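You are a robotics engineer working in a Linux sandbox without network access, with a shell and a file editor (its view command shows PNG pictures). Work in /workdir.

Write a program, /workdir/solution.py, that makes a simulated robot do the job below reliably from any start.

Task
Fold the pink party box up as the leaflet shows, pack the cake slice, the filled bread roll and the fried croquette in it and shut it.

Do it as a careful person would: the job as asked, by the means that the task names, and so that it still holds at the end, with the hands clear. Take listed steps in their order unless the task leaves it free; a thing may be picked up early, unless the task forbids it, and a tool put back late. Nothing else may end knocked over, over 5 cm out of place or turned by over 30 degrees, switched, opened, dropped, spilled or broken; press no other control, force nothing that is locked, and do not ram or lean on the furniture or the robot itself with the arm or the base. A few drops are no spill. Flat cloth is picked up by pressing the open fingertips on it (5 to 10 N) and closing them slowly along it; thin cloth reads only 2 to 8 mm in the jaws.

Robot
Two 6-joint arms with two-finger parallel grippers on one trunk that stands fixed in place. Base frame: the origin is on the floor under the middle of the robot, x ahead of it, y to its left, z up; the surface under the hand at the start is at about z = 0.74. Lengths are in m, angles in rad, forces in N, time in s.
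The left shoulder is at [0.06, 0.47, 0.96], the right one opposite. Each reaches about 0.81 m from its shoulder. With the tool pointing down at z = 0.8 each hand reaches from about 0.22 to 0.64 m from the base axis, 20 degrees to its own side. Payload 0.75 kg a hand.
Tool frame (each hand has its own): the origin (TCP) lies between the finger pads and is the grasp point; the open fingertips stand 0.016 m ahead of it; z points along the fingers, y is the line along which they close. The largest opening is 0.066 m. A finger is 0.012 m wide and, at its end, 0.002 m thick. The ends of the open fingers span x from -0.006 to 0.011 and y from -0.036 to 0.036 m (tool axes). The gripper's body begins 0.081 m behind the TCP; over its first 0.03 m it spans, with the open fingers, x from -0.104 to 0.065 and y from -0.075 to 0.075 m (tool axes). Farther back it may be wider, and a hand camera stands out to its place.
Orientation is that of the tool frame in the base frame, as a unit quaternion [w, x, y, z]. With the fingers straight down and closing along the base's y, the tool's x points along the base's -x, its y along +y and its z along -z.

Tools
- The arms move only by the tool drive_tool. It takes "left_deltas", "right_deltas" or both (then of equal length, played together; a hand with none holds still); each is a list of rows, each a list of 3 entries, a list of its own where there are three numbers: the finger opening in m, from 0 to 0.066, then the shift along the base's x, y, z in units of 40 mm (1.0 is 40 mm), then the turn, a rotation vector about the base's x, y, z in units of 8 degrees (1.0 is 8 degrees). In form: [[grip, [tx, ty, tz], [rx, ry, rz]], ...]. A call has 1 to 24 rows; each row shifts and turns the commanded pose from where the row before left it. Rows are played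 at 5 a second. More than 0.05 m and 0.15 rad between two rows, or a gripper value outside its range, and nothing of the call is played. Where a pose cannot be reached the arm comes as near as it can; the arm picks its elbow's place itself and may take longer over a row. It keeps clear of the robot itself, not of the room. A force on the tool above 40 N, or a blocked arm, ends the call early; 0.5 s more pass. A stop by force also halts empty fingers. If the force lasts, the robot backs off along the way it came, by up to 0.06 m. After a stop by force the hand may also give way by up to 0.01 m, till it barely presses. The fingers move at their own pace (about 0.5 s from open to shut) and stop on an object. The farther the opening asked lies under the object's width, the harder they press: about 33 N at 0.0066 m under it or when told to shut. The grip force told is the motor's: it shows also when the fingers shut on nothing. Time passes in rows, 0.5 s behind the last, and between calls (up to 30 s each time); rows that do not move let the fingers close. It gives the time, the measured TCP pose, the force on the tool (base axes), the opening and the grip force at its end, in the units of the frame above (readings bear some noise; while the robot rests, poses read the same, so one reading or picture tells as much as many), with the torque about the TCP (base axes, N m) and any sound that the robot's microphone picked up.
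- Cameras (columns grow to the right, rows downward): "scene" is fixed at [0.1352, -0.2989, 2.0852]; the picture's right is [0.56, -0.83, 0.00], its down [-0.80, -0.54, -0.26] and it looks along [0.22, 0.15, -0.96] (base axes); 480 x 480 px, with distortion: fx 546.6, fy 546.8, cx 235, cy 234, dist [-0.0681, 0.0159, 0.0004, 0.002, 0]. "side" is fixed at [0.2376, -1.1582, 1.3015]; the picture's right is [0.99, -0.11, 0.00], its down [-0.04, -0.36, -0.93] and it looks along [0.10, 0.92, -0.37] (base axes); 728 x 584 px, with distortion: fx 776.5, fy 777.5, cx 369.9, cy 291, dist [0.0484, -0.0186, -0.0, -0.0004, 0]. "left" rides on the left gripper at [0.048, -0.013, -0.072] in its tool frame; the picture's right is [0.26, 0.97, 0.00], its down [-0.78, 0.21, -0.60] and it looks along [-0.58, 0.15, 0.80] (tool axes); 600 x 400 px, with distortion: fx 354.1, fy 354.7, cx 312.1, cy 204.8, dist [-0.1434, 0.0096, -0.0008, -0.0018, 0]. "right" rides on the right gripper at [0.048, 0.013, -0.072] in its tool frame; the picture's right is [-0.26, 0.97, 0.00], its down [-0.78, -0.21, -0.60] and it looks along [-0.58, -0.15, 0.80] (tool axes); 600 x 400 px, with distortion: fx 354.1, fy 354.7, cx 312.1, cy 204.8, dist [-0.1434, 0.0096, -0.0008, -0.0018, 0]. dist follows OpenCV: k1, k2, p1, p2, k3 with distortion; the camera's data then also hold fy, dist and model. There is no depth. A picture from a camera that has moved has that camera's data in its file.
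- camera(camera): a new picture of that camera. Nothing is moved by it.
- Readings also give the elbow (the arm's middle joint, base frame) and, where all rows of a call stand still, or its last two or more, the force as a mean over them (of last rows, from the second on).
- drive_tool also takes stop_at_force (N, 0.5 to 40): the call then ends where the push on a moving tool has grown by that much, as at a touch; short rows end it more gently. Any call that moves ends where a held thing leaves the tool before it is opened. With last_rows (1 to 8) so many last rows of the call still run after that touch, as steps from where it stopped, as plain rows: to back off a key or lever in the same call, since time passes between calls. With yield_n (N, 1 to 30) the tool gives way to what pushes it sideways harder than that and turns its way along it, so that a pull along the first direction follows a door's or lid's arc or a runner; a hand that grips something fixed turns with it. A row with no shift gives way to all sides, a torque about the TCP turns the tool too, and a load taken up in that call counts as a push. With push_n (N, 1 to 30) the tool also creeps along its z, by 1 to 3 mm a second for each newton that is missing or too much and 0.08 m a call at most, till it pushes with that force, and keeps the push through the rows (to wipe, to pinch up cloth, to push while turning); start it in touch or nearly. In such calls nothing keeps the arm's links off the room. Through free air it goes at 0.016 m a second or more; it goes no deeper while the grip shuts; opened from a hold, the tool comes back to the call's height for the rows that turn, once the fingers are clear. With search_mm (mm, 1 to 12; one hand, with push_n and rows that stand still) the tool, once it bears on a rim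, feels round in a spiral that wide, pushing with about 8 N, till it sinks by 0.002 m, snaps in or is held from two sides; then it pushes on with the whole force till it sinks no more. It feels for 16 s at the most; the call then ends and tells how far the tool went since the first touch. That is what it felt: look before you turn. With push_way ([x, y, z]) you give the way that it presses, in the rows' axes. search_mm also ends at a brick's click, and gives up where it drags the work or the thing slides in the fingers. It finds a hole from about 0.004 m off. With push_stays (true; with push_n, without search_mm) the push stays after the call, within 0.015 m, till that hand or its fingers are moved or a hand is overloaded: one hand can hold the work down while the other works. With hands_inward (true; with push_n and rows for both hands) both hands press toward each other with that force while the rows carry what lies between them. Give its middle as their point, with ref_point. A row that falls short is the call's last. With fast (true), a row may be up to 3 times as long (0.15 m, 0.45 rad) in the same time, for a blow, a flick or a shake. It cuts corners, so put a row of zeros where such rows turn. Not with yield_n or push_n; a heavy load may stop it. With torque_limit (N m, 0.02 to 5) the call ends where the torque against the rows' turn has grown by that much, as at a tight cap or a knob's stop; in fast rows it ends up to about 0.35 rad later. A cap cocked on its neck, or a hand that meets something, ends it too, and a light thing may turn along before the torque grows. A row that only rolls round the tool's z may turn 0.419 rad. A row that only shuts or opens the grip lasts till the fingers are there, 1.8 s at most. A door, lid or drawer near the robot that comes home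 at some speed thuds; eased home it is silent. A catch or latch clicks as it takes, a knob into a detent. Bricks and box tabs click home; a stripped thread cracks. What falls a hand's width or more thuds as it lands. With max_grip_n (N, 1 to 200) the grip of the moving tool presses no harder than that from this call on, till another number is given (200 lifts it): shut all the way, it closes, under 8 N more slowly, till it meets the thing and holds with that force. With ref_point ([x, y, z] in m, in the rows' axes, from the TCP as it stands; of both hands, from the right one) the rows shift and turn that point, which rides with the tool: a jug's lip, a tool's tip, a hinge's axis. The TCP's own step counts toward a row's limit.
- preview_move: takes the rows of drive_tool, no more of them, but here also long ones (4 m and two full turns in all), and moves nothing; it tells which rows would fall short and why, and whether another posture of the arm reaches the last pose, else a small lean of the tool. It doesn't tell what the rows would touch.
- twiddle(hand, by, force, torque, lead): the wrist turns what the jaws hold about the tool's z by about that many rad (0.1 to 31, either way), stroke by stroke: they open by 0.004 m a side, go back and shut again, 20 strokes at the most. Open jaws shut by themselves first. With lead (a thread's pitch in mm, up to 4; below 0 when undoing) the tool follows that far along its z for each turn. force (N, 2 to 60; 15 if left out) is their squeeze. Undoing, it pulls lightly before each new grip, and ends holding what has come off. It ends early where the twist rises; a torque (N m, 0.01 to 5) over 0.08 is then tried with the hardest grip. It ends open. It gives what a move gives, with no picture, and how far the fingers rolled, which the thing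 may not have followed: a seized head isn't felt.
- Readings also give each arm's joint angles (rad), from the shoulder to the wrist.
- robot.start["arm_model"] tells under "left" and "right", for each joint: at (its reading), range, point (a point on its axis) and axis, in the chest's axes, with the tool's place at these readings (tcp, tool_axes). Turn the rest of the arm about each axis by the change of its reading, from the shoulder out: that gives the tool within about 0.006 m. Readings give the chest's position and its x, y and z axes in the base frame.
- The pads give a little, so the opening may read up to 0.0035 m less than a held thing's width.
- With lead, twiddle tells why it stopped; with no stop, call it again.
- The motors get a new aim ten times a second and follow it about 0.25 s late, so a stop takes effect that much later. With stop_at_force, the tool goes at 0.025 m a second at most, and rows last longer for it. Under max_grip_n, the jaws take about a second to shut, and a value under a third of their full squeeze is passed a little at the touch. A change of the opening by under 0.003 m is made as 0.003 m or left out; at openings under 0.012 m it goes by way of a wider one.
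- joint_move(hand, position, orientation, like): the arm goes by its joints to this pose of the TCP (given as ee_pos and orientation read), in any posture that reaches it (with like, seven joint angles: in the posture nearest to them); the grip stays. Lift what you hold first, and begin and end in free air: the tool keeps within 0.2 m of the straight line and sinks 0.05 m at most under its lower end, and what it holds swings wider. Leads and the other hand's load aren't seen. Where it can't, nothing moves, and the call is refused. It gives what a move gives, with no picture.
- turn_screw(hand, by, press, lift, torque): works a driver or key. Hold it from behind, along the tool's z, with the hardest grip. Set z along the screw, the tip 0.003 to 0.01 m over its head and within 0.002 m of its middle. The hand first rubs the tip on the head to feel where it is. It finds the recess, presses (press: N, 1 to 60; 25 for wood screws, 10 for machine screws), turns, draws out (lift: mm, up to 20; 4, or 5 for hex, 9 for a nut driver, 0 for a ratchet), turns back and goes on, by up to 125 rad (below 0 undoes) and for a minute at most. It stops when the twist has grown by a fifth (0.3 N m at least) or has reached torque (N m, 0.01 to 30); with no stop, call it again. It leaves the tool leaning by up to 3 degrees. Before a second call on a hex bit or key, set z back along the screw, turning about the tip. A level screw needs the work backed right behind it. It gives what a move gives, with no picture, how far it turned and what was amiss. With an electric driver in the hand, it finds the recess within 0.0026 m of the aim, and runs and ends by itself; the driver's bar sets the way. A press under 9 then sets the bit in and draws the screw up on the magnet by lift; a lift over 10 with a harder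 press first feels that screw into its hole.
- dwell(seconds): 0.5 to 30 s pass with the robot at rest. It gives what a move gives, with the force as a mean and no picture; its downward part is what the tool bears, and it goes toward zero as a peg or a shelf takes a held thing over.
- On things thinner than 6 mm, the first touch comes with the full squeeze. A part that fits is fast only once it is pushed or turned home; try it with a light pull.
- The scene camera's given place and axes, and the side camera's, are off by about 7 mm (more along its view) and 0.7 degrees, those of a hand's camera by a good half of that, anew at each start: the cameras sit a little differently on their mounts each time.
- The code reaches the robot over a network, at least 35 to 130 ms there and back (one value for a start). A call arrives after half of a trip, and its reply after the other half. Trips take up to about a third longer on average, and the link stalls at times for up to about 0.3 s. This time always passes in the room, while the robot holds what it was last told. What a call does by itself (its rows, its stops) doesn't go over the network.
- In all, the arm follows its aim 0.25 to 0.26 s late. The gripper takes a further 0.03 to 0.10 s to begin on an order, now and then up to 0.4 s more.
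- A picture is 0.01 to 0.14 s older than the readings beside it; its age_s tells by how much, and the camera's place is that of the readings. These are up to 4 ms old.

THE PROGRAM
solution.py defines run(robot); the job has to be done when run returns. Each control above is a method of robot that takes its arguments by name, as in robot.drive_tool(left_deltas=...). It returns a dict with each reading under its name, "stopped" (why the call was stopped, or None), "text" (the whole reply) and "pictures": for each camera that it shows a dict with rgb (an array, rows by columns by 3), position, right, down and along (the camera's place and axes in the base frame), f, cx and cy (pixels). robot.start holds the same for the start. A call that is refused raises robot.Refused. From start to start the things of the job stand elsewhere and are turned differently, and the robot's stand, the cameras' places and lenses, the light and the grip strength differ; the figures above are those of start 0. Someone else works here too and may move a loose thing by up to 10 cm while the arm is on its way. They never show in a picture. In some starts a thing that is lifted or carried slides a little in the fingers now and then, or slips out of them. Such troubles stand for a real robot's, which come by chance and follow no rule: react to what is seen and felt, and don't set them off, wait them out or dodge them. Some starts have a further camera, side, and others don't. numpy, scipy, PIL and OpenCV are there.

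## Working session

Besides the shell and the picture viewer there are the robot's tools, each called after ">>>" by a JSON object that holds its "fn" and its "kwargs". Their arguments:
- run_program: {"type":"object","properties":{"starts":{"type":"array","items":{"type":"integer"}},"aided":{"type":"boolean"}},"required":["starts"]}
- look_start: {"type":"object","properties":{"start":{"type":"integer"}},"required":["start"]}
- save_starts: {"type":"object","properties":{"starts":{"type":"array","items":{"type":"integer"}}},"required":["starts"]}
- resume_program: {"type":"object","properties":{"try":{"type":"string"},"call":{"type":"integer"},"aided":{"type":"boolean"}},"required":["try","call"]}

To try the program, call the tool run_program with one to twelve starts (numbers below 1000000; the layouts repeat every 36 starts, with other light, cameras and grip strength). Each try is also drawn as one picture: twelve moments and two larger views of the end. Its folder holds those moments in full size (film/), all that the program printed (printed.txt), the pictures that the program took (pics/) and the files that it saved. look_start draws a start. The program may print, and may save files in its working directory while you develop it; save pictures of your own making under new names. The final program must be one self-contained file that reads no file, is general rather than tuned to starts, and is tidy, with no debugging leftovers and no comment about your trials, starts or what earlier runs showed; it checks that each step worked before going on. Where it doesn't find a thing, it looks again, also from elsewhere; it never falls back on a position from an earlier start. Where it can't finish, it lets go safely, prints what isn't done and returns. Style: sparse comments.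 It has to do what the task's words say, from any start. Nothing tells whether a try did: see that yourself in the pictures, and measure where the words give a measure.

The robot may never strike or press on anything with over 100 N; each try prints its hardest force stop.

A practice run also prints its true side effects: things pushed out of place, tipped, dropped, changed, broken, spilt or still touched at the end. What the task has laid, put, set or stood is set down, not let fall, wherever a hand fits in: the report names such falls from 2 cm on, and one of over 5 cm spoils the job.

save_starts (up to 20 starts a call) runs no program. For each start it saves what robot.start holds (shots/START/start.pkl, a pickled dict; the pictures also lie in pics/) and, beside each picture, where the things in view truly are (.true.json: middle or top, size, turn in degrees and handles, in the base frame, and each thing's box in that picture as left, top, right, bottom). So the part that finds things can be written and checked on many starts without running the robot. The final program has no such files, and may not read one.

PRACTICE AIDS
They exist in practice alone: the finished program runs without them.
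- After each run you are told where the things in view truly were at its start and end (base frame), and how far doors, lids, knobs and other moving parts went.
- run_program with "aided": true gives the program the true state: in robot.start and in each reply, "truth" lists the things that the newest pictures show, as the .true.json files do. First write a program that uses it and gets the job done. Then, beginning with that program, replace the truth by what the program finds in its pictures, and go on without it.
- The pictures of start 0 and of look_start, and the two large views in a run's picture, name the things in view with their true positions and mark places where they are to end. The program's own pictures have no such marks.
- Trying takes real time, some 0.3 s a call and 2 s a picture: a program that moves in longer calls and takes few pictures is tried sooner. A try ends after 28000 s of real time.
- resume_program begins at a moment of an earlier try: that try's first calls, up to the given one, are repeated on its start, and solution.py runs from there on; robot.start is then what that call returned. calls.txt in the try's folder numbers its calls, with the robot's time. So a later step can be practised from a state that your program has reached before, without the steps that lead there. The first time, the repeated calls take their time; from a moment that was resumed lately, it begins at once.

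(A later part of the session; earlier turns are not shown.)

```bash
cd /workdir && ls && wc dev/*.py && cat build.py && cat dev/core.py
```

```text
an1.py
an2.py
an3.py
build.py
cal.py
cal2.py
cal3.py
dev
dry.py
ed.py
fg.py
fg2.py
fmap.py
hand.py
hub.py
hub2.py
ident.py
le.py
le2.py
lf.py
mont.py
old
p1.py
pics
pk.py
pv.py
r1.py
r2.py
reach.py
rect.py
rp.py
runs
shots
sim.py
solution.py
st.py
start0
top.py
v
vh.py
vs.py
vt.py
   428   2892  23929 dev/base.py
    30     62   1422 dev/c1.py
   280   1713  12608 dev/core.py
   104    527   8082 dev/dbg.py
    22     41    956 dev/e1.py
    14     39    967 dev/e10.py
    12     41    690 dev/e11.py
    14     26    663 dev/e12.py
    29     92   2282 dev/e13.py
    10     37    818 dev/e14.py
    25     69   1831 dev/e15.py
    15     40    823 dev/e16.py
    19     35    879 dev/e2.py
    22     45   1106 dev/e3.py
    23     66   1106 dev/e4.py
    20     33    950 dev/e5.py
    17     33    808 dev/e6.py
    13     36    609 dev/e7.py
    15    118   1056 dev/e8.py
    17     74   1000 dev/e9.py
   404   3207  23036 dev/job.py
    25     61   1151 dev/kin.py
    86    529   3897 dev/model.py
   271   2539  15508 dev/ops.py
   131    753   5508 dev/plan.py
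    22     68   1160 dev/probe_sync.py
   336   2425  18562 dev/see.py
     3     40    255 dev/t.py
    70    271   3760 dev/x0.py
   118    394   6178 dev/x1.py
   131    614   8245 dev/x2.py
  2726  16920 149845 total
import sys,glob,pickle,base64,zlib,re
# build.py final | build.py [from=RUN_startN:STEP] [last=N] [film=a,b] [extra=file]
A=dict(a.split('=') for a in sys.argv[1:] if '=' in a)
parts=[open(f'dev/{n}.py').read() for n in ('core','model','see','plan','base','job')]
src='\n\n'.join(parts)
if 'final' in sys.argv:
    src=''.join(l for l in src.splitlines(True) if '#DEV' not in l)
else:
    st=None
    if 'from' in A:
        r,k=A['from'].split(':'); s=pickle.load(open(f'runs/{r}/state.pkl','rb'))[int(k)]; st=base64.b64encode(zlib.compress(pickle.dumps(s))).decode(); print('resume',r,'call',s[2])
    src+=f"\nSTATE={st!r}\nLAST={A.get('last',99)}\nFILM={A.get('film','').split(',')}\n"+open('dev/dbg.py').read()+(open(f"dev/{A['extra']}.py").read() if 'extra' in A else '')
compile(src,'solution.py','exec'); open(A.get('out','solution.py'),'w').write(src)
"""Folds the party box, packs the three foods and shuts it.

The box is tracked as a model of hinged panels that is fitted to the pictures. Each step is planned on that model,
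done with one hand holding and one working, and looked at before the next one begins.
"""
import copy
from contextlib import suppress
from functools import partial
from itertools import product

import cv2
import numpy as np
from scipy.spatial import ConvexHull
from scipy.spatial.transform import Rotation as Rot

D = np.pi / 180
X, _, Z = np.eye(3)
TABLE = 740.0            # all lengths are in mm
TIP = np.array([2.7, 0, 16.3])      # the point between the fingertips, in the tool frame
OPEN = 66.0


class Trouble(Exception):
    """A step went wrong in a way that another try may mend."""


def unit(v):
    v = np.asarray(v, float)
    return v / np.linalg.norm(v)


def rot(axis, deg):
    x, y, z = unit(axis)
    k = np.array([[0, -z, y], [z, 0, -x], [-y, x, 0]])
    return np.eye(3) + np.sin(deg * D) * k + (1 - np.cos(deg * D)) * k @ k


def rotvec(R):
    return Rot.from_matrix(R).as_rotvec()


def turn(v):
    return Rot.from_rotvec(v).as_matrix()


def frame(z, y):
    z = unit(z)
    y = unit(y - z * (y @ z))
    return np.column_stack([np.cross(y, z), y, z])


def sin(deg):
    return np.sin(deg * D)


def cos(deg):
    return np.cos(deg * D)


def wrap(deg):
    return (deg + 180) % 360 - 180


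JOINTS = [0, 1, 3, 4, 5, 6]


class Kinematics:
    """Six joints to the point between the fingertips, and back."""

    def __init__(self, model, chest):
        self.at = np.array(model['at'])[JOINTS]
        self.range = np.array(model['range'])[JOINTS]
        self.points = (np.array(model['point'])[JOINTS] + chest) * 1000
        self.axes = np.array([unit(a) for a in np.array(model['axis'])[JOINTS]])
        u, _, v = np.linalg.svd(np.array(model['tool_axes']).T)
        self.R = u @ v
        self.tip = (np.array(model['tcp']) + chest) * 1000 + self.R @ TIP
        self.shoulder, elbow, wrist = self.points[[1, 2, 4]]
        self.upper, self.fore = np.linalg.norm(elbow - self.shoulder), np.linalg.norm(wrist - elbow)
        self.hand = self.R.T @ (self.tip - wrist)
        self.angles = self.arm_angles(wrist)

    def forward(self, q):
        R, t, A, P = np.eye(3), np.zeros(3), [], []
        for axis, point, Ri in zip(self.axes, self.points, turn(self.axes * (q - self.at)[:, None])):
            A.append(R @ axis)
            P.append(R @ point + t)
            t, R = t + R @ (point - Ri @ point), R @ Ri
        p = R @ self.tip + t
        return p, R @ self.R, np.vstack([np.cross(A, p - np.array(P)).T, np.transpose(A)])

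    def reach(self, p, R):
        return np.linalg.norm(p - R @ self.hand - self.shoulder)

    def arm_angles(self, wrist):
        d = wrist - self.shoulder
        a, b, c = self.upper, self.fore, min(np.linalg.norm(d), self.upper + self.fore - 1)
        rise = np.arctan2(d[2], np.hypot(d[0], d[1])) + np.arccos((a * a + c * c - b * b) / (2 * a * c))
        bend = np.arccos((a * a + b * b - c * c) / (2 * a * b))
        return np.array([np.arctan2(d[1], d[0]) * self.axes[0, 2], -rise, -bend])

    def inverse(self, p, R, near=None):
        q = self.at.copy()
        q[:3] += self.arm_angles(p - R @ self.hand) - self.angles
        q[3:] = 0
        _, R0, J = self.forward(q)
        roll, pitch, last = J[3:, 3:].T
        B = frame(roll, pitch)
        a, b, c = Rot.from_matrix(B.T @ R @ R0.T @ B).as_euler('ZYZ')
        options = [np.array([a, b, c]), np.array([a + np.pi, -b, c + np.pi])]
        goal = np.zeros(3) if near is None else near[3:]
        options = [goal + (o * [1, 1, np.sign(roll @ last)] - goal + np.pi) % (2 * np.pi) - np.pi for o in options]
        q[3:] = options[0] if near is None else min(options, key=lambda o: np.abs(o - goal).sum())
        for _ in range(2):
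            p1, R1, J = self.forward(q)
            J[:3] /= 1000
            step = J.T @ np.linalg.solve(J @ J.T + 1e-5 * np.eye(6), np.r_[(p - p1) / 1000, rotvec(R @ R1.T)])
            q += np.clip(step, -0.02, 0.02)
        return q


class Arm:
    """Turns wanted fingertip poses and forces into rows, allowing for the joints' sag and friction."""
    FRICTION = np.array([[1.8, 2, 8.3, 2.5, 2, 5], [0.006, 0.021, 0, 0, 0, 0]]) * 1e-3      # at no reach, and per mm
    SAG = np.array([0, 63, 0, 0, 40, 0]) * 1e-6
    STIFFNESS = np.array([97, 230, 300, 50, 160, 20]) * 1e3
    TRIM = np.array([0.85, 0.6, 0.55, 0.8, 0.6, 0.75])

    def __init__(self, start, name):
        self.name = name
        self.kin = Kinematics(start['arm_model'][name], np.array(start['chest position']))
        self.side = np.sign(self.kin.shoulder[1])
        self.offset, self.limits = np.zeros(6), self.kin.range.T       # offset: true joint angles less the read ones
        self.bias, self.slack, self.friction = np.zeros((3, 6))
        self.read(start)
        self.grip, self.holding = min(OPEN, self.width), False
        self.resync(True)

    def read(self, reply):
        w, x, y, z = reply[self.name + '_orientation']
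        R = Rot.from_quat([x, y, z, w]).as_matrix()
        tip = np.array(reply[self.name + '_ee_pos']) * 1000 + R @ TIP
        self.q = self.kin.inverse(tip, R, np.array(reply[self.name + '_joint angles'])[JOINTS]) + self.offset
        self.tip, self.R, _ = self.kin.forward(self.q)
        self.width = reply[self.name + '_grip_width'] * 1000

    def commanded(self, q, J):
        return self.kin.forward(q + self.SAG * J[2] - self.bias - self.offset + self.friction * self.slack)[:2]

    def resync(self, free):
        """Tell the commanded pose from the measured one, which is exact only at rest in free air."""
        self.aim_q, self.loaded_q, self.push, self.synced = self.q.copy(), self.q.copy(), np.zeros(3), free
        self.command = self.commanded(self.q, self.kin.forward(self.q)[2])

    def correct(self, offset):
        change, self.offset = offset - self.offset, offset.copy()
        self.limits = self.kin.range.T + [np.maximum(offset, 0), np.minimum(offset, 0)]
        self.q, self.aim_q, self.loaded_q = self.q + change, self.aim_q + change, self.loaded_q + change
        self.tip, self.R, _ = self.kin.forward(self.q)

    def learn(self, most=22):
        """At rest in free air, the error that is left trims later moves."""
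        if not self.synced:
            self.resync(True)
        elif np.linalg.norm(self.tip - self.aim()[0]) > most:
            self.synced = False
            raise Trouble(f'the {self.name} hand is held up')
        change = np.clip(self.bias + (self.q - self.aim_q) * self.TRIM, -2.5 * D, 2.5 * D) - self.bias
        self.bias, self.aim_q, self.loaded_q = self.bias + change, self.aim_q + change, self.loaded_q + change

    def aim(self):
        return self.kin.forward(self.aim_q)[:2]

    def above(self, p, R, height):
        """The point over p at that height or more, drawn in as far as the arm's reach asks."""
        p = np.r_[p[:2], max(p[2], TABLE + height)]
        return p + unit((self.kin.shoulder - p) * [1, 1, 0]) * max(self.kin.reach(p, R) - 594, 0) * 1.1

    def upright(self, p, R, rest, near):
        """The joints at the rest pose, with the hand stood up from this pose without a spin."""
        q, tilt = self.kin.inverse(p, R, near), np.cross(R[:, 2], -Z)
        for t in (0.25, 0.5, 0.75, 1):
            q = self.kin.inverse(p + (rest - p) * t, turn(tilt / np.sinc(np.arccos(min(-R[2, 2], 1)) / np.pi) * t) @ R, q)
        return np.clip(q, self.limits[0] + 0.3, self.limits[1] - 0.3)

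    def row(self, p, R, grip, push):
        q = np.clip(self.kin.inverse(p, R, self.aim_q), self.limits[0] + 0.03, self.limits[1] - 0.03)
        J = self.kin.forward(q)[2]
        loaded = q + push @ J[:3] / self.STIFFNESS
        self.slack = np.clip(self.slack + (loaded - self.loaded_q) / 0.002, -1, 1)
        self.aim_q, self.loaded_q, self.grip, self.push = q, loaded, grip, push
        self.friction = [1, abs(J[2, 1])] @ self.FRICTION
        (p0, R0), (p1, R1) = self.command, self.commanded(loaded, J)
        shift, spin = p1 - p0 - (R1 - R0) @ TIP, rotvec(R1 @ R0.T)
        k = max(1, np.linalg.norm(shift) / 49.5, np.linalg.norm(spin) / 0.149)
        R1 = turn(spin / k) @ R0
        self.command = p0 + shift / k + (R1 - R0) @ TIP, R1
        return [float(np.clip(grip, 0, OPEN)) / 1000, list(shift / k / 40), list(spin / k / (8 * D))]


def at(p=None, R=None, grip=None, push=(0, 0, 0), step=None):
    """A waypoint; what is None stays as it was. step is the longest shift of a row on the way there."""
    return p, R, grip, np.array(push, float), step


class Motion:
    def __init__(self, robot, start):
        self.robot, self.clicks = robot, 0
        self.arms = self.left, self.right = Arm(start, 'left'), Arm(start, 'right')

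    def go(self, ways, step=30, hold=0, free=False, **options):
        """Play waypoints, {arm: [...]}, in step, then rest for hold rows. free: the move ends without touching."""
        now = {a: (*a.aim(), a.grip, a.push) for a in ways}
        rows = {a: [] for a in ways}
        for i in range(max(map(len, ways.values()))):
            goal, n = dict(now), 1
            for a, way in ways.items():
                if i < len(way):
                    p, R, _, push = now[a]
                    *goal[a], longest = [old if new is None else new for new, old in zip(way[i], (*now[a], step))]
                    p1, R1, _, push1 = goal[a]
                    n = max(n, np.linalg.norm(p1 - p) / longest, np.linalg.norm(rotvec(R1 @ R.T)) / (7.5 * D),
                            np.linalg.norm(push1 - push) / 5)
            n = int(np.ceil(n - 1e-3))
            for a in ways:
                (p, R, grip, push), (p1, R1, grip1, push1) = now[a], goal[a]
                spin = rotvec(R1 @ R.T)
                rows[a] += [a.row(p + (p1 - p) * t, turn(spin * t) @ R, grip + (grip1 - grip) * t, push + (push1 - push) * t)
                            for t in np.arange(1, n + 1) / n]
            now = goal
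        for a in ways:
            rows[a] += [[rows[a][-1][0], [0, 0, 0], [0, 0, 0]]] * hold
        for part in np.array_split(np.arange(len(rows[a])), -(-len(rows[a]) // 24)):
            self.drive({a: rows[a][part[0]:part[-1] + 1] for a in ways}, **options)
        for a in ways if free else ():
            a.learn()

    def drive(self, rows, **options):
        try:
            reply = self.robot.drive_tool(**{a.name + '_deltas': rows[a] for a in rows}, **options)
            for a in self.arms:
                a.read(reply)
        except self.robot.Refused as refusal:
            reply = {'stopped': None, 'text': f'out of reach: {refusal}'}
        self.clicks += reply['text'].count('click')
        if reply['stopped'] or 'out of reach' in reply['text']:
            for a in self.arms if reply['stopped'] else rows:
                a.resync(False)
            raise Trouble(reply['stopped'] or 'a pose is out of reach')

    def shut(self, arm, force):
        arm.holding = True
        self.go({arm: [at(grip=0)]}, hold=7, max_grip_n=force)

    def open(self, arm, grip):
        self.go({arm: [at(grip=grip)]}, hold=3, max_grip_n=200)
        arm.holding = False

    def let_go(self):
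        """Open the hands that hold something, and draw both back along their fingers."""
        for arm in self.arms:
            if arm.holding or 2 < arm.width < 22:
                self.open(arm, min(arm.width + 22, OPEN))
        back = {arm: arm.tip - arm.R[:, 2] * min(TABLE + 90 - arm.tip[2], 70) for arm in self.arms if arm.tip[2] < TABLE + 85}
        if back:
            self.go({arm: [at(arm.tip, arm.R), at(arm.above(p, arm.R, 0))] for arm, p in back.items()}, step=20)

    def travel(self, goals, height):
        """Free move, {arm: (p, R, grip)}: up to that height, by way of the arm's upright rest pose, and down to p."""
        ways, spins = {}, {}
        for a, (p, R, grip) in goals.items():
            rest = np.array([370, 225 * a.side, TABLE + max(height, 120)])
            p0, R0 = a.aim()
            spins[a] = a.upright(p0, R0, rest, a.aim_q), a.upright(p, R, rest, None)
            ways[a] = ([at(a.above(p0, R0, height), step=25), at(rest, a.kin.forward(spins[a][0])[1])],
                       [at(a.above(p, R, height), R, grip), at(p, step=25)])
        n = 1 + int(max(abs(q1 - q0).max() for q0, q1 in spins.values()) / 1.5)
        for a, (q0, q1) in spins.items():
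            ways[a] = ways[a][0] + [at(R=a.kin.forward(q)[1]) for q in np.linspace(q0, q1, n + 1)[1:]] + ways[a][1]
        self.go(ways, step=40, free=True)
```

```bash
cd /workdir && cat dev/job.py
```

```text
def arc(hinge, out, deg, r, t=0):
    """The point r from the crease and t outside the middle of a panel folded by deg."""
    return hinge + (out * cos(deg) + Z * sin(deg)) * r + (out * sin(deg) - Z * cos(deg)) * t


def on_roll(box, angles, r):
    return on_panel(box, 'inner', dict(zip(('front', 'top', 'inner'), angles)), 0, -131.5 - r)


def on_lid(box, angles, r, x=0, inside=0):
    return on_panel(box, 'lid', dict(zip(('back', 'lid'), angles)), x, 124.6 + r, inside)


def ear_way(box, s, e, R, start, peak=155, r=45, grip=40):
    """Waypoints that roll the outer fingertip round an ear's crease, low down so that the side stays upright."""
    u, v = box.x * s, box.y * e
    hinge = box(s * 84, e * 63.2, 17)
    corners = [R @ (k, np.sign(R[:, 1] @ u) * t, 0) for k in (-6, 6) for t in (0, 2)]
    way, p, angles = [], None, np.linspace(peak, start - 4, 13)
    for a, b in zip(angles, np.r_[angles[1:], start - 14]):
        n = u * cos((a + b) / 2) + v * sin((a + b) / 2)
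        corner = min(corners, key=lambda c: c @ n) * [1, 1, 0]
        if p is None:
            p = hinge + (v * cos(a) - u * sin(a)) * r + n * 1.5 - corner
        way.append(at(p + pad(R, u, grip), R, grip, push=-n * (a + 30) / 130))
        p = hinge + rot(Z, (b - a) * s * e) @ (p + corner - hinge) - corner
    return [at(way[-1][0] + u * 13 - v * 10, R, OPEN)] + way[::-1]


def roll_way(box, R, now):
    """Waypoints for the inner finger to curl the front over the ears, while the outer one comes to back the wall."""
    out, way = -box.y, []
    for front, curl in ((35, 16), (48, 28), (60, 40), (69, 50), (75, 62), (79, 76), (82, 90), (85, 104), (87, 118), (89, 132),
                        (90, 146), (90, 160), (90, 172)):
        angles, total = (front, curl / 2, curl / 2), front + curl
        if total < 112:
            p = on_roll(box, angles, 56.5) - Z * 17 + out * 9
        else:
            p = on_roll(box, angles, 43) + out * 2 * (total < 180) + Z * 6 * abs(R[2, 0])
        grip = min(OPEN, (box(0, -68) - p) @ out + np.interp(total, (185, 215), (24, 0))) if total > 170 else OPEN
        push = arc(0, out, min(total, 190), 0, -np.interp(total, (60, 180, 230), (1, 4, 3)))
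        way.append(at(p - pad(R, out, grip), R, grip, push))
    if now['top'] + now['inner'] < 75:
        return [at(way[0][0] + out * 20, R, OPEN)] + way
    leaned = lean(out, 30) @ R      # already curled: the outer finger stands the wall up first
    wall = [arc(box(0, -66.6, 1.5), out, a, 50, 1.5) for a in np.linspace(now['front'] - 15, 90, 4)]
    return [at(p + pad(leaned, out), leaned, OPEN) for p in wall] + [at(way[-4][0] + Z * 10, R, 44)] + way[-4:]


def wing_way(box):
    """Waypoints that lift the lid by its near wing and so crease the back wall."""
    return [at(on_lid(box, angles, 68, -72, 26), lean(-box.y, sum(angles) * 0.38) @ down(box.y), 0)
            for angles in ((0, 0), (10, 4), (25, 8), (45, 12), (66, 12))]


def lid_way(box, path, depth=-1.5, force=1.5):
    """Waypoints for the inner finger to push the lid over, while the other one backs the rear wall."""
    R, way = lean(box.y, 38) @ down(box.x), []
    for *angles, r in path:
        if angles[0] < 65:
            p, push = on_lid(box, angles, r) - Z * 30 - box.y * 4, -box.y * force
        else:
            inward = arc(0, box.y, sum(angles), 0, -1)
            p, push = on_lid(box, angles, r) + inward * depth, inward * force
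        way.append(at(p + pad(R, -box.y), R, OPEN, push))
    return way


class Job(Bench):
    FAR_SIDE, WALLS, LID, SHUT = Pose(360, 135, 12), Pose(418, 60, 2), Pose(408, -125, 2), Pose(385, 10, 0)
    SLOTS = {'croquette': (8, 41, 24), 'bread roll': (-39, -2, 0), 'cake slice': (30, -6, 0)}      # x, y and the hand's lean
    ASIDE = -255

    def holds(self, spots):
        """Ways to press on one of these spots with shut fingers."""
        return [Option(a, [(p, lean(heading(home(a, p) + way), deg) @ down(heading(home(a, p) + bulk)), 0)], cost + deg / 10,
                       line=line, graze=6, margin=p[0] - self.table.near)
                for a in self.arms for line, p, cost in spots
                for way, deg in [(0, 10)] + [(way, deg) for way in (-60, -30, 0, 30, 60) for deg in (22, 34)]
                for bulk in (50, 95, 140, 180, 220, 265, 310)]

    def pushers(self, hinges, out, length, last):
        """Ways to push a panel's edge with the pad of the outer finger, up to last(hinge)."""
        along, options = np.cross(Z, out), []
        tilts, skews = (-30, -20, -10, 10, 20, 30), ((20, 12, 26)[self.attempt % 3], 27)
        for arm, (line, hinge), tilt, tip_in, bulk, skew in product(self.arms, hinges, tilts, (12, 17), (-1, 1), skews):
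            R = rot(Z, skew * np.sign(tilt)) @ lean(along, tilt) @ lean(out, tip_in) @ down(along * bulk)
            tips = (arc(hinge, out, 0, length + 10), OPEN), (arc(hinge, out, 90, length - 14), 59), last(hinge)
            poses = [(p + pad(R, out, grip), R, grip) for p, grip in tips]
            inset = (hinge + out * length)[0] - self.table.near
            options.append(Option(arm, poses, abs(line) / 20 + abs(tilt) / 10 + (17 - tip_in) / 3 + 8 * (skew != skews[0]),
                                  line=line, reach=555, margin=max(inset - 14, -inset - 4)))
        return options

    def lift_edge(self, arm, hinge, out, length):
        """Lift a panel off the table by the friction on its edge, so that it stays ajar. Gives the felt crease."""
        edge, force = arc(hinge, out, 0, length, 1.5), (10, 13, 8)[self.attempt % 3]
        self.go({arm: [at(edge + out * 10 + Z * 3, step=5), at(edge + out * 10, push=-Z * 2.5, step=3),
                       at(edge, push=-Z * 2.5 - out * 3, step=4), at(push=-Z * 2.5 - out * force)]})
        miss = arm.tip - edge
        felt = hinge + out * np.clip(miss @ out + 2, -8, 8) + Z * np.clip(miss[2], -4, 4)
        self.go({arm: [at(push=-Z * k - out * force) for k in (1.2, 0)] +
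                      [at(arc(hinge, out, a, length, 1.5), push=-out * force) for a in (2, 6, *np.linspace(14, 42, 4))]})
        self.go({arm: [at(arc(felt, out, 25, length + 6, 1.5)), at(arc(felt, out, 0, length + 8, -4), step=8)]})
        return felt

    def fold_over(self, worker, name, hinge, out, length, top, hold):
        """Lift a panel, get beneath it, and hold it folded to top so that it springs back to where it should stand."""
        arm, R = worker.arm, worker.R
        hinge = hinge + pad(R, out) + Z * 6 * abs(R[2, 0])
        if self.angles[name] < 12:
            hinge = self.lift_edge(arm, hinge, out, length)

        def over(a, push):
            grip = np.interp(a, (80, 150), (OPEN, 16))
            return at(arc(hinge, out, a, length - 14, 1.5) + pad(R, out, grip - OPEN), grip=grip, push=arc(0, out, a, 0, -push))

        way = [at(arc(hinge, out, 0, length + 6, 1.5) + Z * 2, step=4),
               at(arc(hinge, out, 0, length - 1, 1.5) + Z * 2, push=-out * 3, step=4)]
        way += [at(arc(hinge, out, a, length, 1.5) + R[:, 2] * 12, push=-out * 5) for a in range(18, 72, 9)]
        self.go({arm: way + [over(a, np.interp(a, (140, 170), (4, 11))) for a in np.linspace(80, top, 9)]}, hold=hold)
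        self.go({arm: [over(a, 0) for a in np.linspace(top - 10, 80, 4)] +
                      [at(arc(hinge, out, 72, length - 5, 3)), at(arc(hinge, out, 76, length + 20, 3))]})

    def fold_side(self, s):
        side, ears, lines = ('side', s), [('ear', s, 1), ('ear', s, -1)], (-45, 0, 45)

        def step(box):
            out = box.x * s
            return (self.pushers([(y, box(s * 81.5, y, 1.5)) for y in lines], out, 58.2, lambda c: (arc(c, out, 165, 44), 16)),
                    self.holds([(y, box(-s * 50, y + d, 3), abs(d) / 5)
                                for y in lines for d in (-20, 0, 20) if abs(y + d) < 50]),
                    [side], [{side: 135}, {side: 160, **dict.fromkeys(ears, -77)}])

        if s > 0 and not self.attempt:
            self.arrange(step, self.FAR_SIDE)
            self.calibrate()
        worker = self.engage(step, self.FAR_SIDE if s > 0 else self.WALLS)
        self.outcomes = [{side: a, **dict.fromkeys(ears, e)} for a, e in ((92, -35), (92, -15), (60, -15), (20, 0), (0, 0))]
        self.fold_over(worker, side, self.box(s * 81.5, worker.line, 1.5), self.box.x * s, 58.2, 167, 30)

    def fold_ear(self, s, e):
        ear = 'ear', s, e

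        def step(box):
            options = []
            for arm, tilt, bulk in product(self.arms, (24, 30), (-1, 1)):
                way = ear_way(box, s, e, lean(box.y * e, tilt) @ down(box.y * bulk), self.angles[ear])
                options.append(Option(arm, [way[i][:3] for i in (0, 4, 9, -1)], abs(tilt - 28) / 10, reach=580))
            return (options, self.holds([(0, box(-s * x, -e * y, 3), y / 10) for x in (0, 25, 50) for y in (-20, 0, 20, 40)]),
                    [('side', s), ear], [{ear: a} for a in (45, 90, 135)])

        worker = self.engage(step, self.WALLS)
        self.outcomes = [{('side', s): 82, ear: a} for a in (87, self.angles[ear])]
        arm, way = worker.arm, ear_way(self.box, s, e, worker.R, min(self.angles[ear], 70))
        self.go({arm: way}, hold=12)
        self.go({arm: [at(*point[:3]) for point in way[-2:-7:-1]] + [at(way[-6][0] + Z * 70)]})

    def raise_front(self):
        """The hand that holds a side lifts the box a little, so that the other gets a finger under the front."""
        def step(box):
            return (self.pushers([(0, box(0, -128, 1.5))], -box.y, 60, lambda _: (on_roll(box, (82, 28, 28), 44), OPEN)),
                    self.pinches(box), ['front', 'top', 'inner'], [dict(front=70, top=25, inner=25)])

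        worker = self.engage(step, self.WALLS)
        sides = {('side', s): self.angles['side', s] - 2 for s in (1, -1)}
        self.outcomes = [dict(front=a, top=b, inner=b) | sides for a, b in ((41, 10), (15, 8), (0, 8), (0, 0))]
        arm, R, box, out = worker.arm, worker.R, self.box, -self.box.y
        holder = self.left if arm is self.right else self.right
        level, shift = holder.aim(), pad(R, out) + Z * 6 * abs(R[2, 0])
        self.go({arm: [at(box(0, -198, 2) + shift, step=4)],
                 holder: [at(level[0] + Z * 11, rot(box.x, -2) @ level[1], step=4)]})
        way = [at(box(0, -184, 2) + shift, push=-out * 2, step=4)]
        way += [at(on_roll(box, a, 56.5) + shift + R[:, 2] * 12, push=-out * 2)
                for a in ((3, 10, 10), (8, 15, 15), (15, 19, 19), (25, 22, 22), (37, 24, 24))]
        way += [at(on_roll(box, a, 44) + shift, push=-out * 2)
                for a in ((50, 25, 25), (62, 26, 26), (72, 27, 27), (82, 28, 28))]
        self.go({arm: way, holder: [at(), at(), at(*level, step=4)]}, hold=2)
        self.go({arm: [at(on_roll(box, a, 44) + shift) for a in ((62, 22, 22), (45, 16, 16))] +
                      [at(on_roll(box, (30, 10, 10), 70) + shift + Z * 20)]})

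    def square_side(self, s):
        box, things = self.box, [self.things(self.box)]
        options = ranked(o.rate(self.table, things) for o in self.pinches(box) if o.side == s)
        if not options:
            raise Trouble('a side is out of reach')
        self.note('square', box, options[0].margin, options[:1])  #DEV
        self.approach(options[:1], box)
        self.pinch(options[0], box)
        self.inspect()

    def roll_front(self):
        """Curl the front over the ears, then squeeze and rock the double wall until its tabs click into their slots."""
        def step(box):
            options = []
            for arm, tilt, bulk in product(self.arms, (-20, -10, 0, 10, 20), (-1, 1)):
                way = roll_way(box, lean(box.x, tilt) @ down(box.x * bulk), self.angles)
                options.append(Option(arm, [way[i][:3] for i in (0, -6, -1)], abs(tilt) / 10, reach=570))
            return (options, self.pinches(box), ['front', 'top', 'inner', ('ear', 1, -1), ('ear', -1, -1)],
                    [dict(front=90, top=45, inner=45)])

        for s in (1, -1):
            if self.angles['front'] < 80 and (self.attempt or self.angles['side', s] < 87):
                self.square_side(s)
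        worker = self.engage(step, self.WALLS)
        self.outcomes = [dict(front=a, top=b, inner=c)
                         for a, b, c in ((90, 90, 90), (52, 56, 56), (50, 30, 70), (47, 12, 45), (47, 22, 8))]
        arm, R, box = worker.arm, worker.poses[-1][1], self.box
        way = roll_way(box, R, self.angles)
        self.go({arm: way[:-4]})
        if arm.tip[2] > arm.aim()[0][2] + 9:
            raise Trouble('the front does not curl over')
        self.go({arm: way[-4:]}, step=4)      # slowly, as the jaws run ahead of the arm
        for _ in range(12):
            self.go({arm: [at(grip=32), at(box(0, -59, 14), lean(box.y, -7) @ R, step=6)]})
            self.shut(arm, 200)
            for tilt in (0, 7):
                self.go({arm: [at(R=lean(box.y, tilt) @ R)]}, hold=1)
            self.locked = arm.width < 12 and self.clicks > 0
            self.open(arm, 30)
            self.go({arm: [at(R=R)]})
            if self.locked:
                del self.outcomes[1:]
                self.estimate.fold({name: 90 for s in (-1, 1) for name in (('side', s), ('ear', s, -1))}, 1)
                self.go({arm: [at(box(0, -63, 85))]})
                self.go({arm: [at(box(0, -60, 80), grip=0)]}, hold=2, free=True)
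                self.go({arm: [at(box(0, -60, 61), push=-Z * 20, step=5)]}, hold=2)
                return self.go({arm: [at(), at(box(0, -63, 85))]})
        self.go({arm: [at(box(0, -66, 30), grip=OPEN), at(box(0, -75, 115), step=10)]})

    def fold_wing(self, s):
        wing = 'wing', s

        def step(box):
            out = box.x * s
            return (self.pushers([(0, box(s * 77.2, 201, 1.5))], out, 49.8, lambda c: (arc(c, out, 165, 36), 16)),
                    self.holds([(0, box(-s * x, 201 + d, 3), abs(d) / 5 + (55 - x) / 10)
                                for x in (25, 40, 55) for d in (-20, 0, 20)]),
                    [wing], [{wing: 135}])

        worker = self.engage(step, self.LID)
        self.outcomes = [{wing: a} for a in (98, 60, 20, 0)]
        self.fold_over(worker, wing, self.box(s * 77.2, 201, 1.5), self.box.x * s, 49.8, 163, 25)

    def fold_flap(self):
        """Only part way: the flap's spring against the front wall is what keeps the lid shut."""
        def step(box):
            lines = (-30, 0, 30)
            return (self.pushers([(x, box(x, 247.1, 1.5)) for x in lines], box.y, 49.6, lambda c: (arc(c, box.y, 120, 36), 38)),
                    self.holds([(x, box(x + d, y, 3), abs(d) / 5) for x in lines for d in (-15, 0, 15) for y in (135, 150)]),
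                    ['flap'], [{'flap': 120}])

        worker = self.engage(step, self.LID)
        self.outcomes = [{'flap': a} for a in (70, 45, 20, 0)]
        self.fold_over(worker, 'flap', self.box(worker.line, 247.1, 1.5), self.box.y, 49.6, 118, 25)

    def set_aside(self, kind):
        food, table = self.foods[kind], self.table
        others = [f for f in self.foods.values() if f is not food]
        taken = np.vstack([panel_points(self.box, self.angles, PANELS)] + [f.points for f in others])
        spots = [np.array([x, y, TABLE]) for x in range(260, 561, 20) for y in range(self.ASIDE - 25, -460, -20)
                 if x > table.near + 50 and y > table.right + 50]
        spots = [p for p in spots if table.room(p[None]) > 70 and np.linalg.norm((taken - p)[:, :2], axis=1).min() > 62]
        if not spots:
            raise Trouble(f'no room is found for the {kind}')
        spot = min(spots, key=lambda p: np.linalg.norm(p - food.centre) + 2 * max(p[0] - 500, 0))
        places = [(Food(kind, spot, heading(a)), 1, np.eye(3), abs(sin(a)) * 4) for a in range(0, 360, 45)]
        clear = all(f.gap(np.linspace(food.centre, spot, 30)) > 48 for f in others)
        self.carry(kind, lambda food: self.transfers(food, places, 16 if clear else 42, True))

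    def packed(self, kind):
        """In the box and, as far as can be had, out of the way of the lid's wings and flap; these nudge round things aside."""
        food = self.foods[kind]
        x, y, _ = ((food.points - self.box.c) @ self.box.R).T
        clear = np.abs(x).max() < 68 and y.min() > -48
        return food.inside(self.box) and (clear or kind != 'cake slice' or self.attempt > 2)

    def pack(self, kind):
        self.arrange(self.lid_step, self.SHUT)
        box, others = self.box, [f for f in self.foods.values() if f.kind != kind]
        x, y, deg = self.SLOTS[kind]
        places = [(Food(kind, box(x + dx, y + dy), box.x * way), 5 + deg / 10, lean(-box.y, deg), np.hypot(dx, dy) / 1.5)
                  for way in (1, -1) for dx in (0, -5, 5) for dy in (0, -4, 4)]
        places = [place for place in places if all(f.gap(place[0].points) > 4 for f in others)]

        def aim(p):
            self.confirm(box, self.left)
            return box.carried(self.box, p)

        if not self.transfers(self.foods[kind], places, 74, False):
            self.set_aside(kind)
        self.carry(kind, lambda food: self.transfers(food, places, 74, False), aim)

    def raise_back(self):
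        def step(box):
            way = wing_way(box)
            return ([Option(self.left, [(*way[0][:2], 36), way[2][:3], way[-1][:3]])],
                    self.holds([(0, box(x, y, 3), x / 10) for x in (0, 25) for y in (-10, 10)]),
                    ['back', 'lid', 'flap', ('wing', 1), ('wing', -1)], [{'back': 70}])

        arm = self.engage(step, self.SHUT).arm
        self.outcomes = [dict(back=a, lid=b) for a, b in ((26, 0), (10, 15), (0, 0))]
        way = wing_way(self.box)
        self.go({arm: [at(way[0][0], step=8)]})
        self.shut(arm, 6)
        self.go({arm: way}, step=15, hold=20)
        self.go({arm: [way[-2]]})
        self.open(arm, 30)
        self.go({arm: [at(arm.tip - arm.R[:, 2] * 70)]})

    def lid_step(self, box):
        way = lid_way(box, ((25, 0, 124), (62, 10, 124), (90, 90, 50)))
        holds = [(box(0, -58, 62), lean(-box.y, 58) @ down(box.x), 0), (box(0, -51, 92), lean(-box.y, 36) @ down(box.x), 0)]
        worker = Option(self.left, [point[:3] for point in way], shared=2, graze=99)
        return [worker], [Option(self.right, holds, graze=99)], [], [{}]

    def shut_lid(self):
        """One hand pushes the lid over; the other holds the front, steers the flap in behind it and presses the lid home."""
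        worker, holder = self.arrange(self.lid_step, self.SHUT)
        arm, other, planned = worker.arm, holder.arm, self.box
        self.approach([holder], planned)
        self.press({other: planned.carried(self.box, holder.p)}, 8)
        self.confirm(planned, other)
        self.outcomes = [dict(back=a, lid=b, flap=c)
                         for a, b, c in ((88, 92, 87), (85, 75, 75), (59, 54, 60), (50, 25, 65), (26, 5, 70))]
        box, out = self.box, self.box.y
        p, R, grip, *_ = lid_way(box, [(25, 0, 124)])[0]

        def lower(lid, ways):
            self.go({arm: lid_way(box, [(90, lid, 50 / sin(lid))], 2, 4), **ways})
            if arm.tip[2] > arm.aim()[0][2] + 12:
                raise Trouble('the lid does not go down')

        self.travel({arm: (p + out * 25, R, grip)}, 210)
        self.go({arm: lid_way(box, ((25, 5, 124), (45, 5, 124), (62, 10, 124), (70, 10, 66), (85, 14, 66), (90, 25, 66),
                                    (90, 40, 52), (90, 54, 47), (90, 56, 58)))})
        self.go({other: [at(other.tip), at(other.tip + Z * 5 - out * 2, step=3), at(box(0, -105, 72))]})
        self.go({arm: lid_way(box, [(90, 61, 57)]), other: [at(box(0, -115, 125), holder.poses[1][1]), at(box(0, -73, 135))]})
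        self.go({other: [at(box(0, y, z), push=out * 2, step=8) for y, z in ((-63, 105), (-51, 92))]})
        for y, z, lid in ((-52, 82, 66), (-54, 71, 76)):
            lower(lid, {other: [at(box(0, y, z), push=out * 2, step=8)]})
        self.go({other: [at(box(0, -100, 92))]})
        for lid in (83, 90):
            lower(lid, {})
        self.go({other: [at(box(0, -40, 92)), at(box(0, -40, 62), push=-Z * 4, step=6)]}, hold=10)
        self.go({arm: [at(arm.tip + Z * 60 + out * 10, step=10)], other: [at(other.tip), at(other.tip + Z * 60, step=10)]})

    def steps(self):
        """What is to be done: its name, how, and whether it is done."""
        def folded(name, least):
            return lambda: self.angles[name] > least

        steps = [('find the things', self.survey, lambda: bool(self.foods)),
                 ('clear the table', lambda: self.set_aside(self.in_the_way()[0].kind), lambda: not self.in_the_way())]
        steps += [('fold up a side', partial(self.fold_side, s), folded(('side', s), 75)) for s in (1, -1)]
        steps += [('fold in an ear', partial(self.fold_ear, s, e), folded(('ear', s, e), 76 - 6 * e))
                  for e in (1, -1) for s in (1, -1)]
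        steps += [('raise the front', self.raise_front, folded('front', 25)),
                  ('lock the front wall', self.roll_front, lambda: self.locked and self.angles['front'] > 80)]
        steps += [('fold a wing of the lid', partial(self.fold_wing, s), folded(('wing', s), 80)) for s in (1, -1)]
        steps += [('fold the flap of the lid', self.fold_flap, folded('flap', 55))]
        steps += [('raise the back wall', self.raise_back, lambda: self.angles['back'] + self.angles['lid'] > 18)]
        steps += [('pack the ' + kind, partial(self.pack, kind), partial(self.packed, kind)) for kind in self.SLOTS]
        return steps + [('shut the lid', self.shut_lid, lambda: self.angles['back'] + self.angles['lid'] > 170)]

    def in_the_way(self):
        return sorted((f for f in self.foods.values() if f.centre[1] > self.ASIDE), key=lambda f: f.centre[1])

    def see_through(self, action, done):
        """Do a step until it is seen to be done; after a trouble, nothing is tried before the box is found again."""
        troubles, unsure = 0, False
        for self.attempt in range(10):
            try:
                if unsure:
                    self.recover()
                unsure = False
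                if done() or troubles > 5:
                    break
                action()
                if self.outcomes != [{}]:
                    self.inspect()
            except (Trouble, ValueError, IndexError) as trouble:      # the latter two: a fit or a search came up empty
                print('trying again:', trouble)
                troubles, unsure = troubles + 1, True
        return not unsure and done()

    def recover(self):
        self.let_go()
        if self.foods:
            self.inspect()
            if self.angles['back'] < 40:
                with suppress(Trouble):
                    self.find_foods()


def run(robot):
    job = Job(robot, robot.start)
    steps = job.steps()
    while steps and job.see_through(*steps[0][1:]):
        steps.pop(0)
    if steps:
        with suppress(Trouble):
            job.let_go()
        print('not done:', ', '.join(name for name, _, _ in steps))
```

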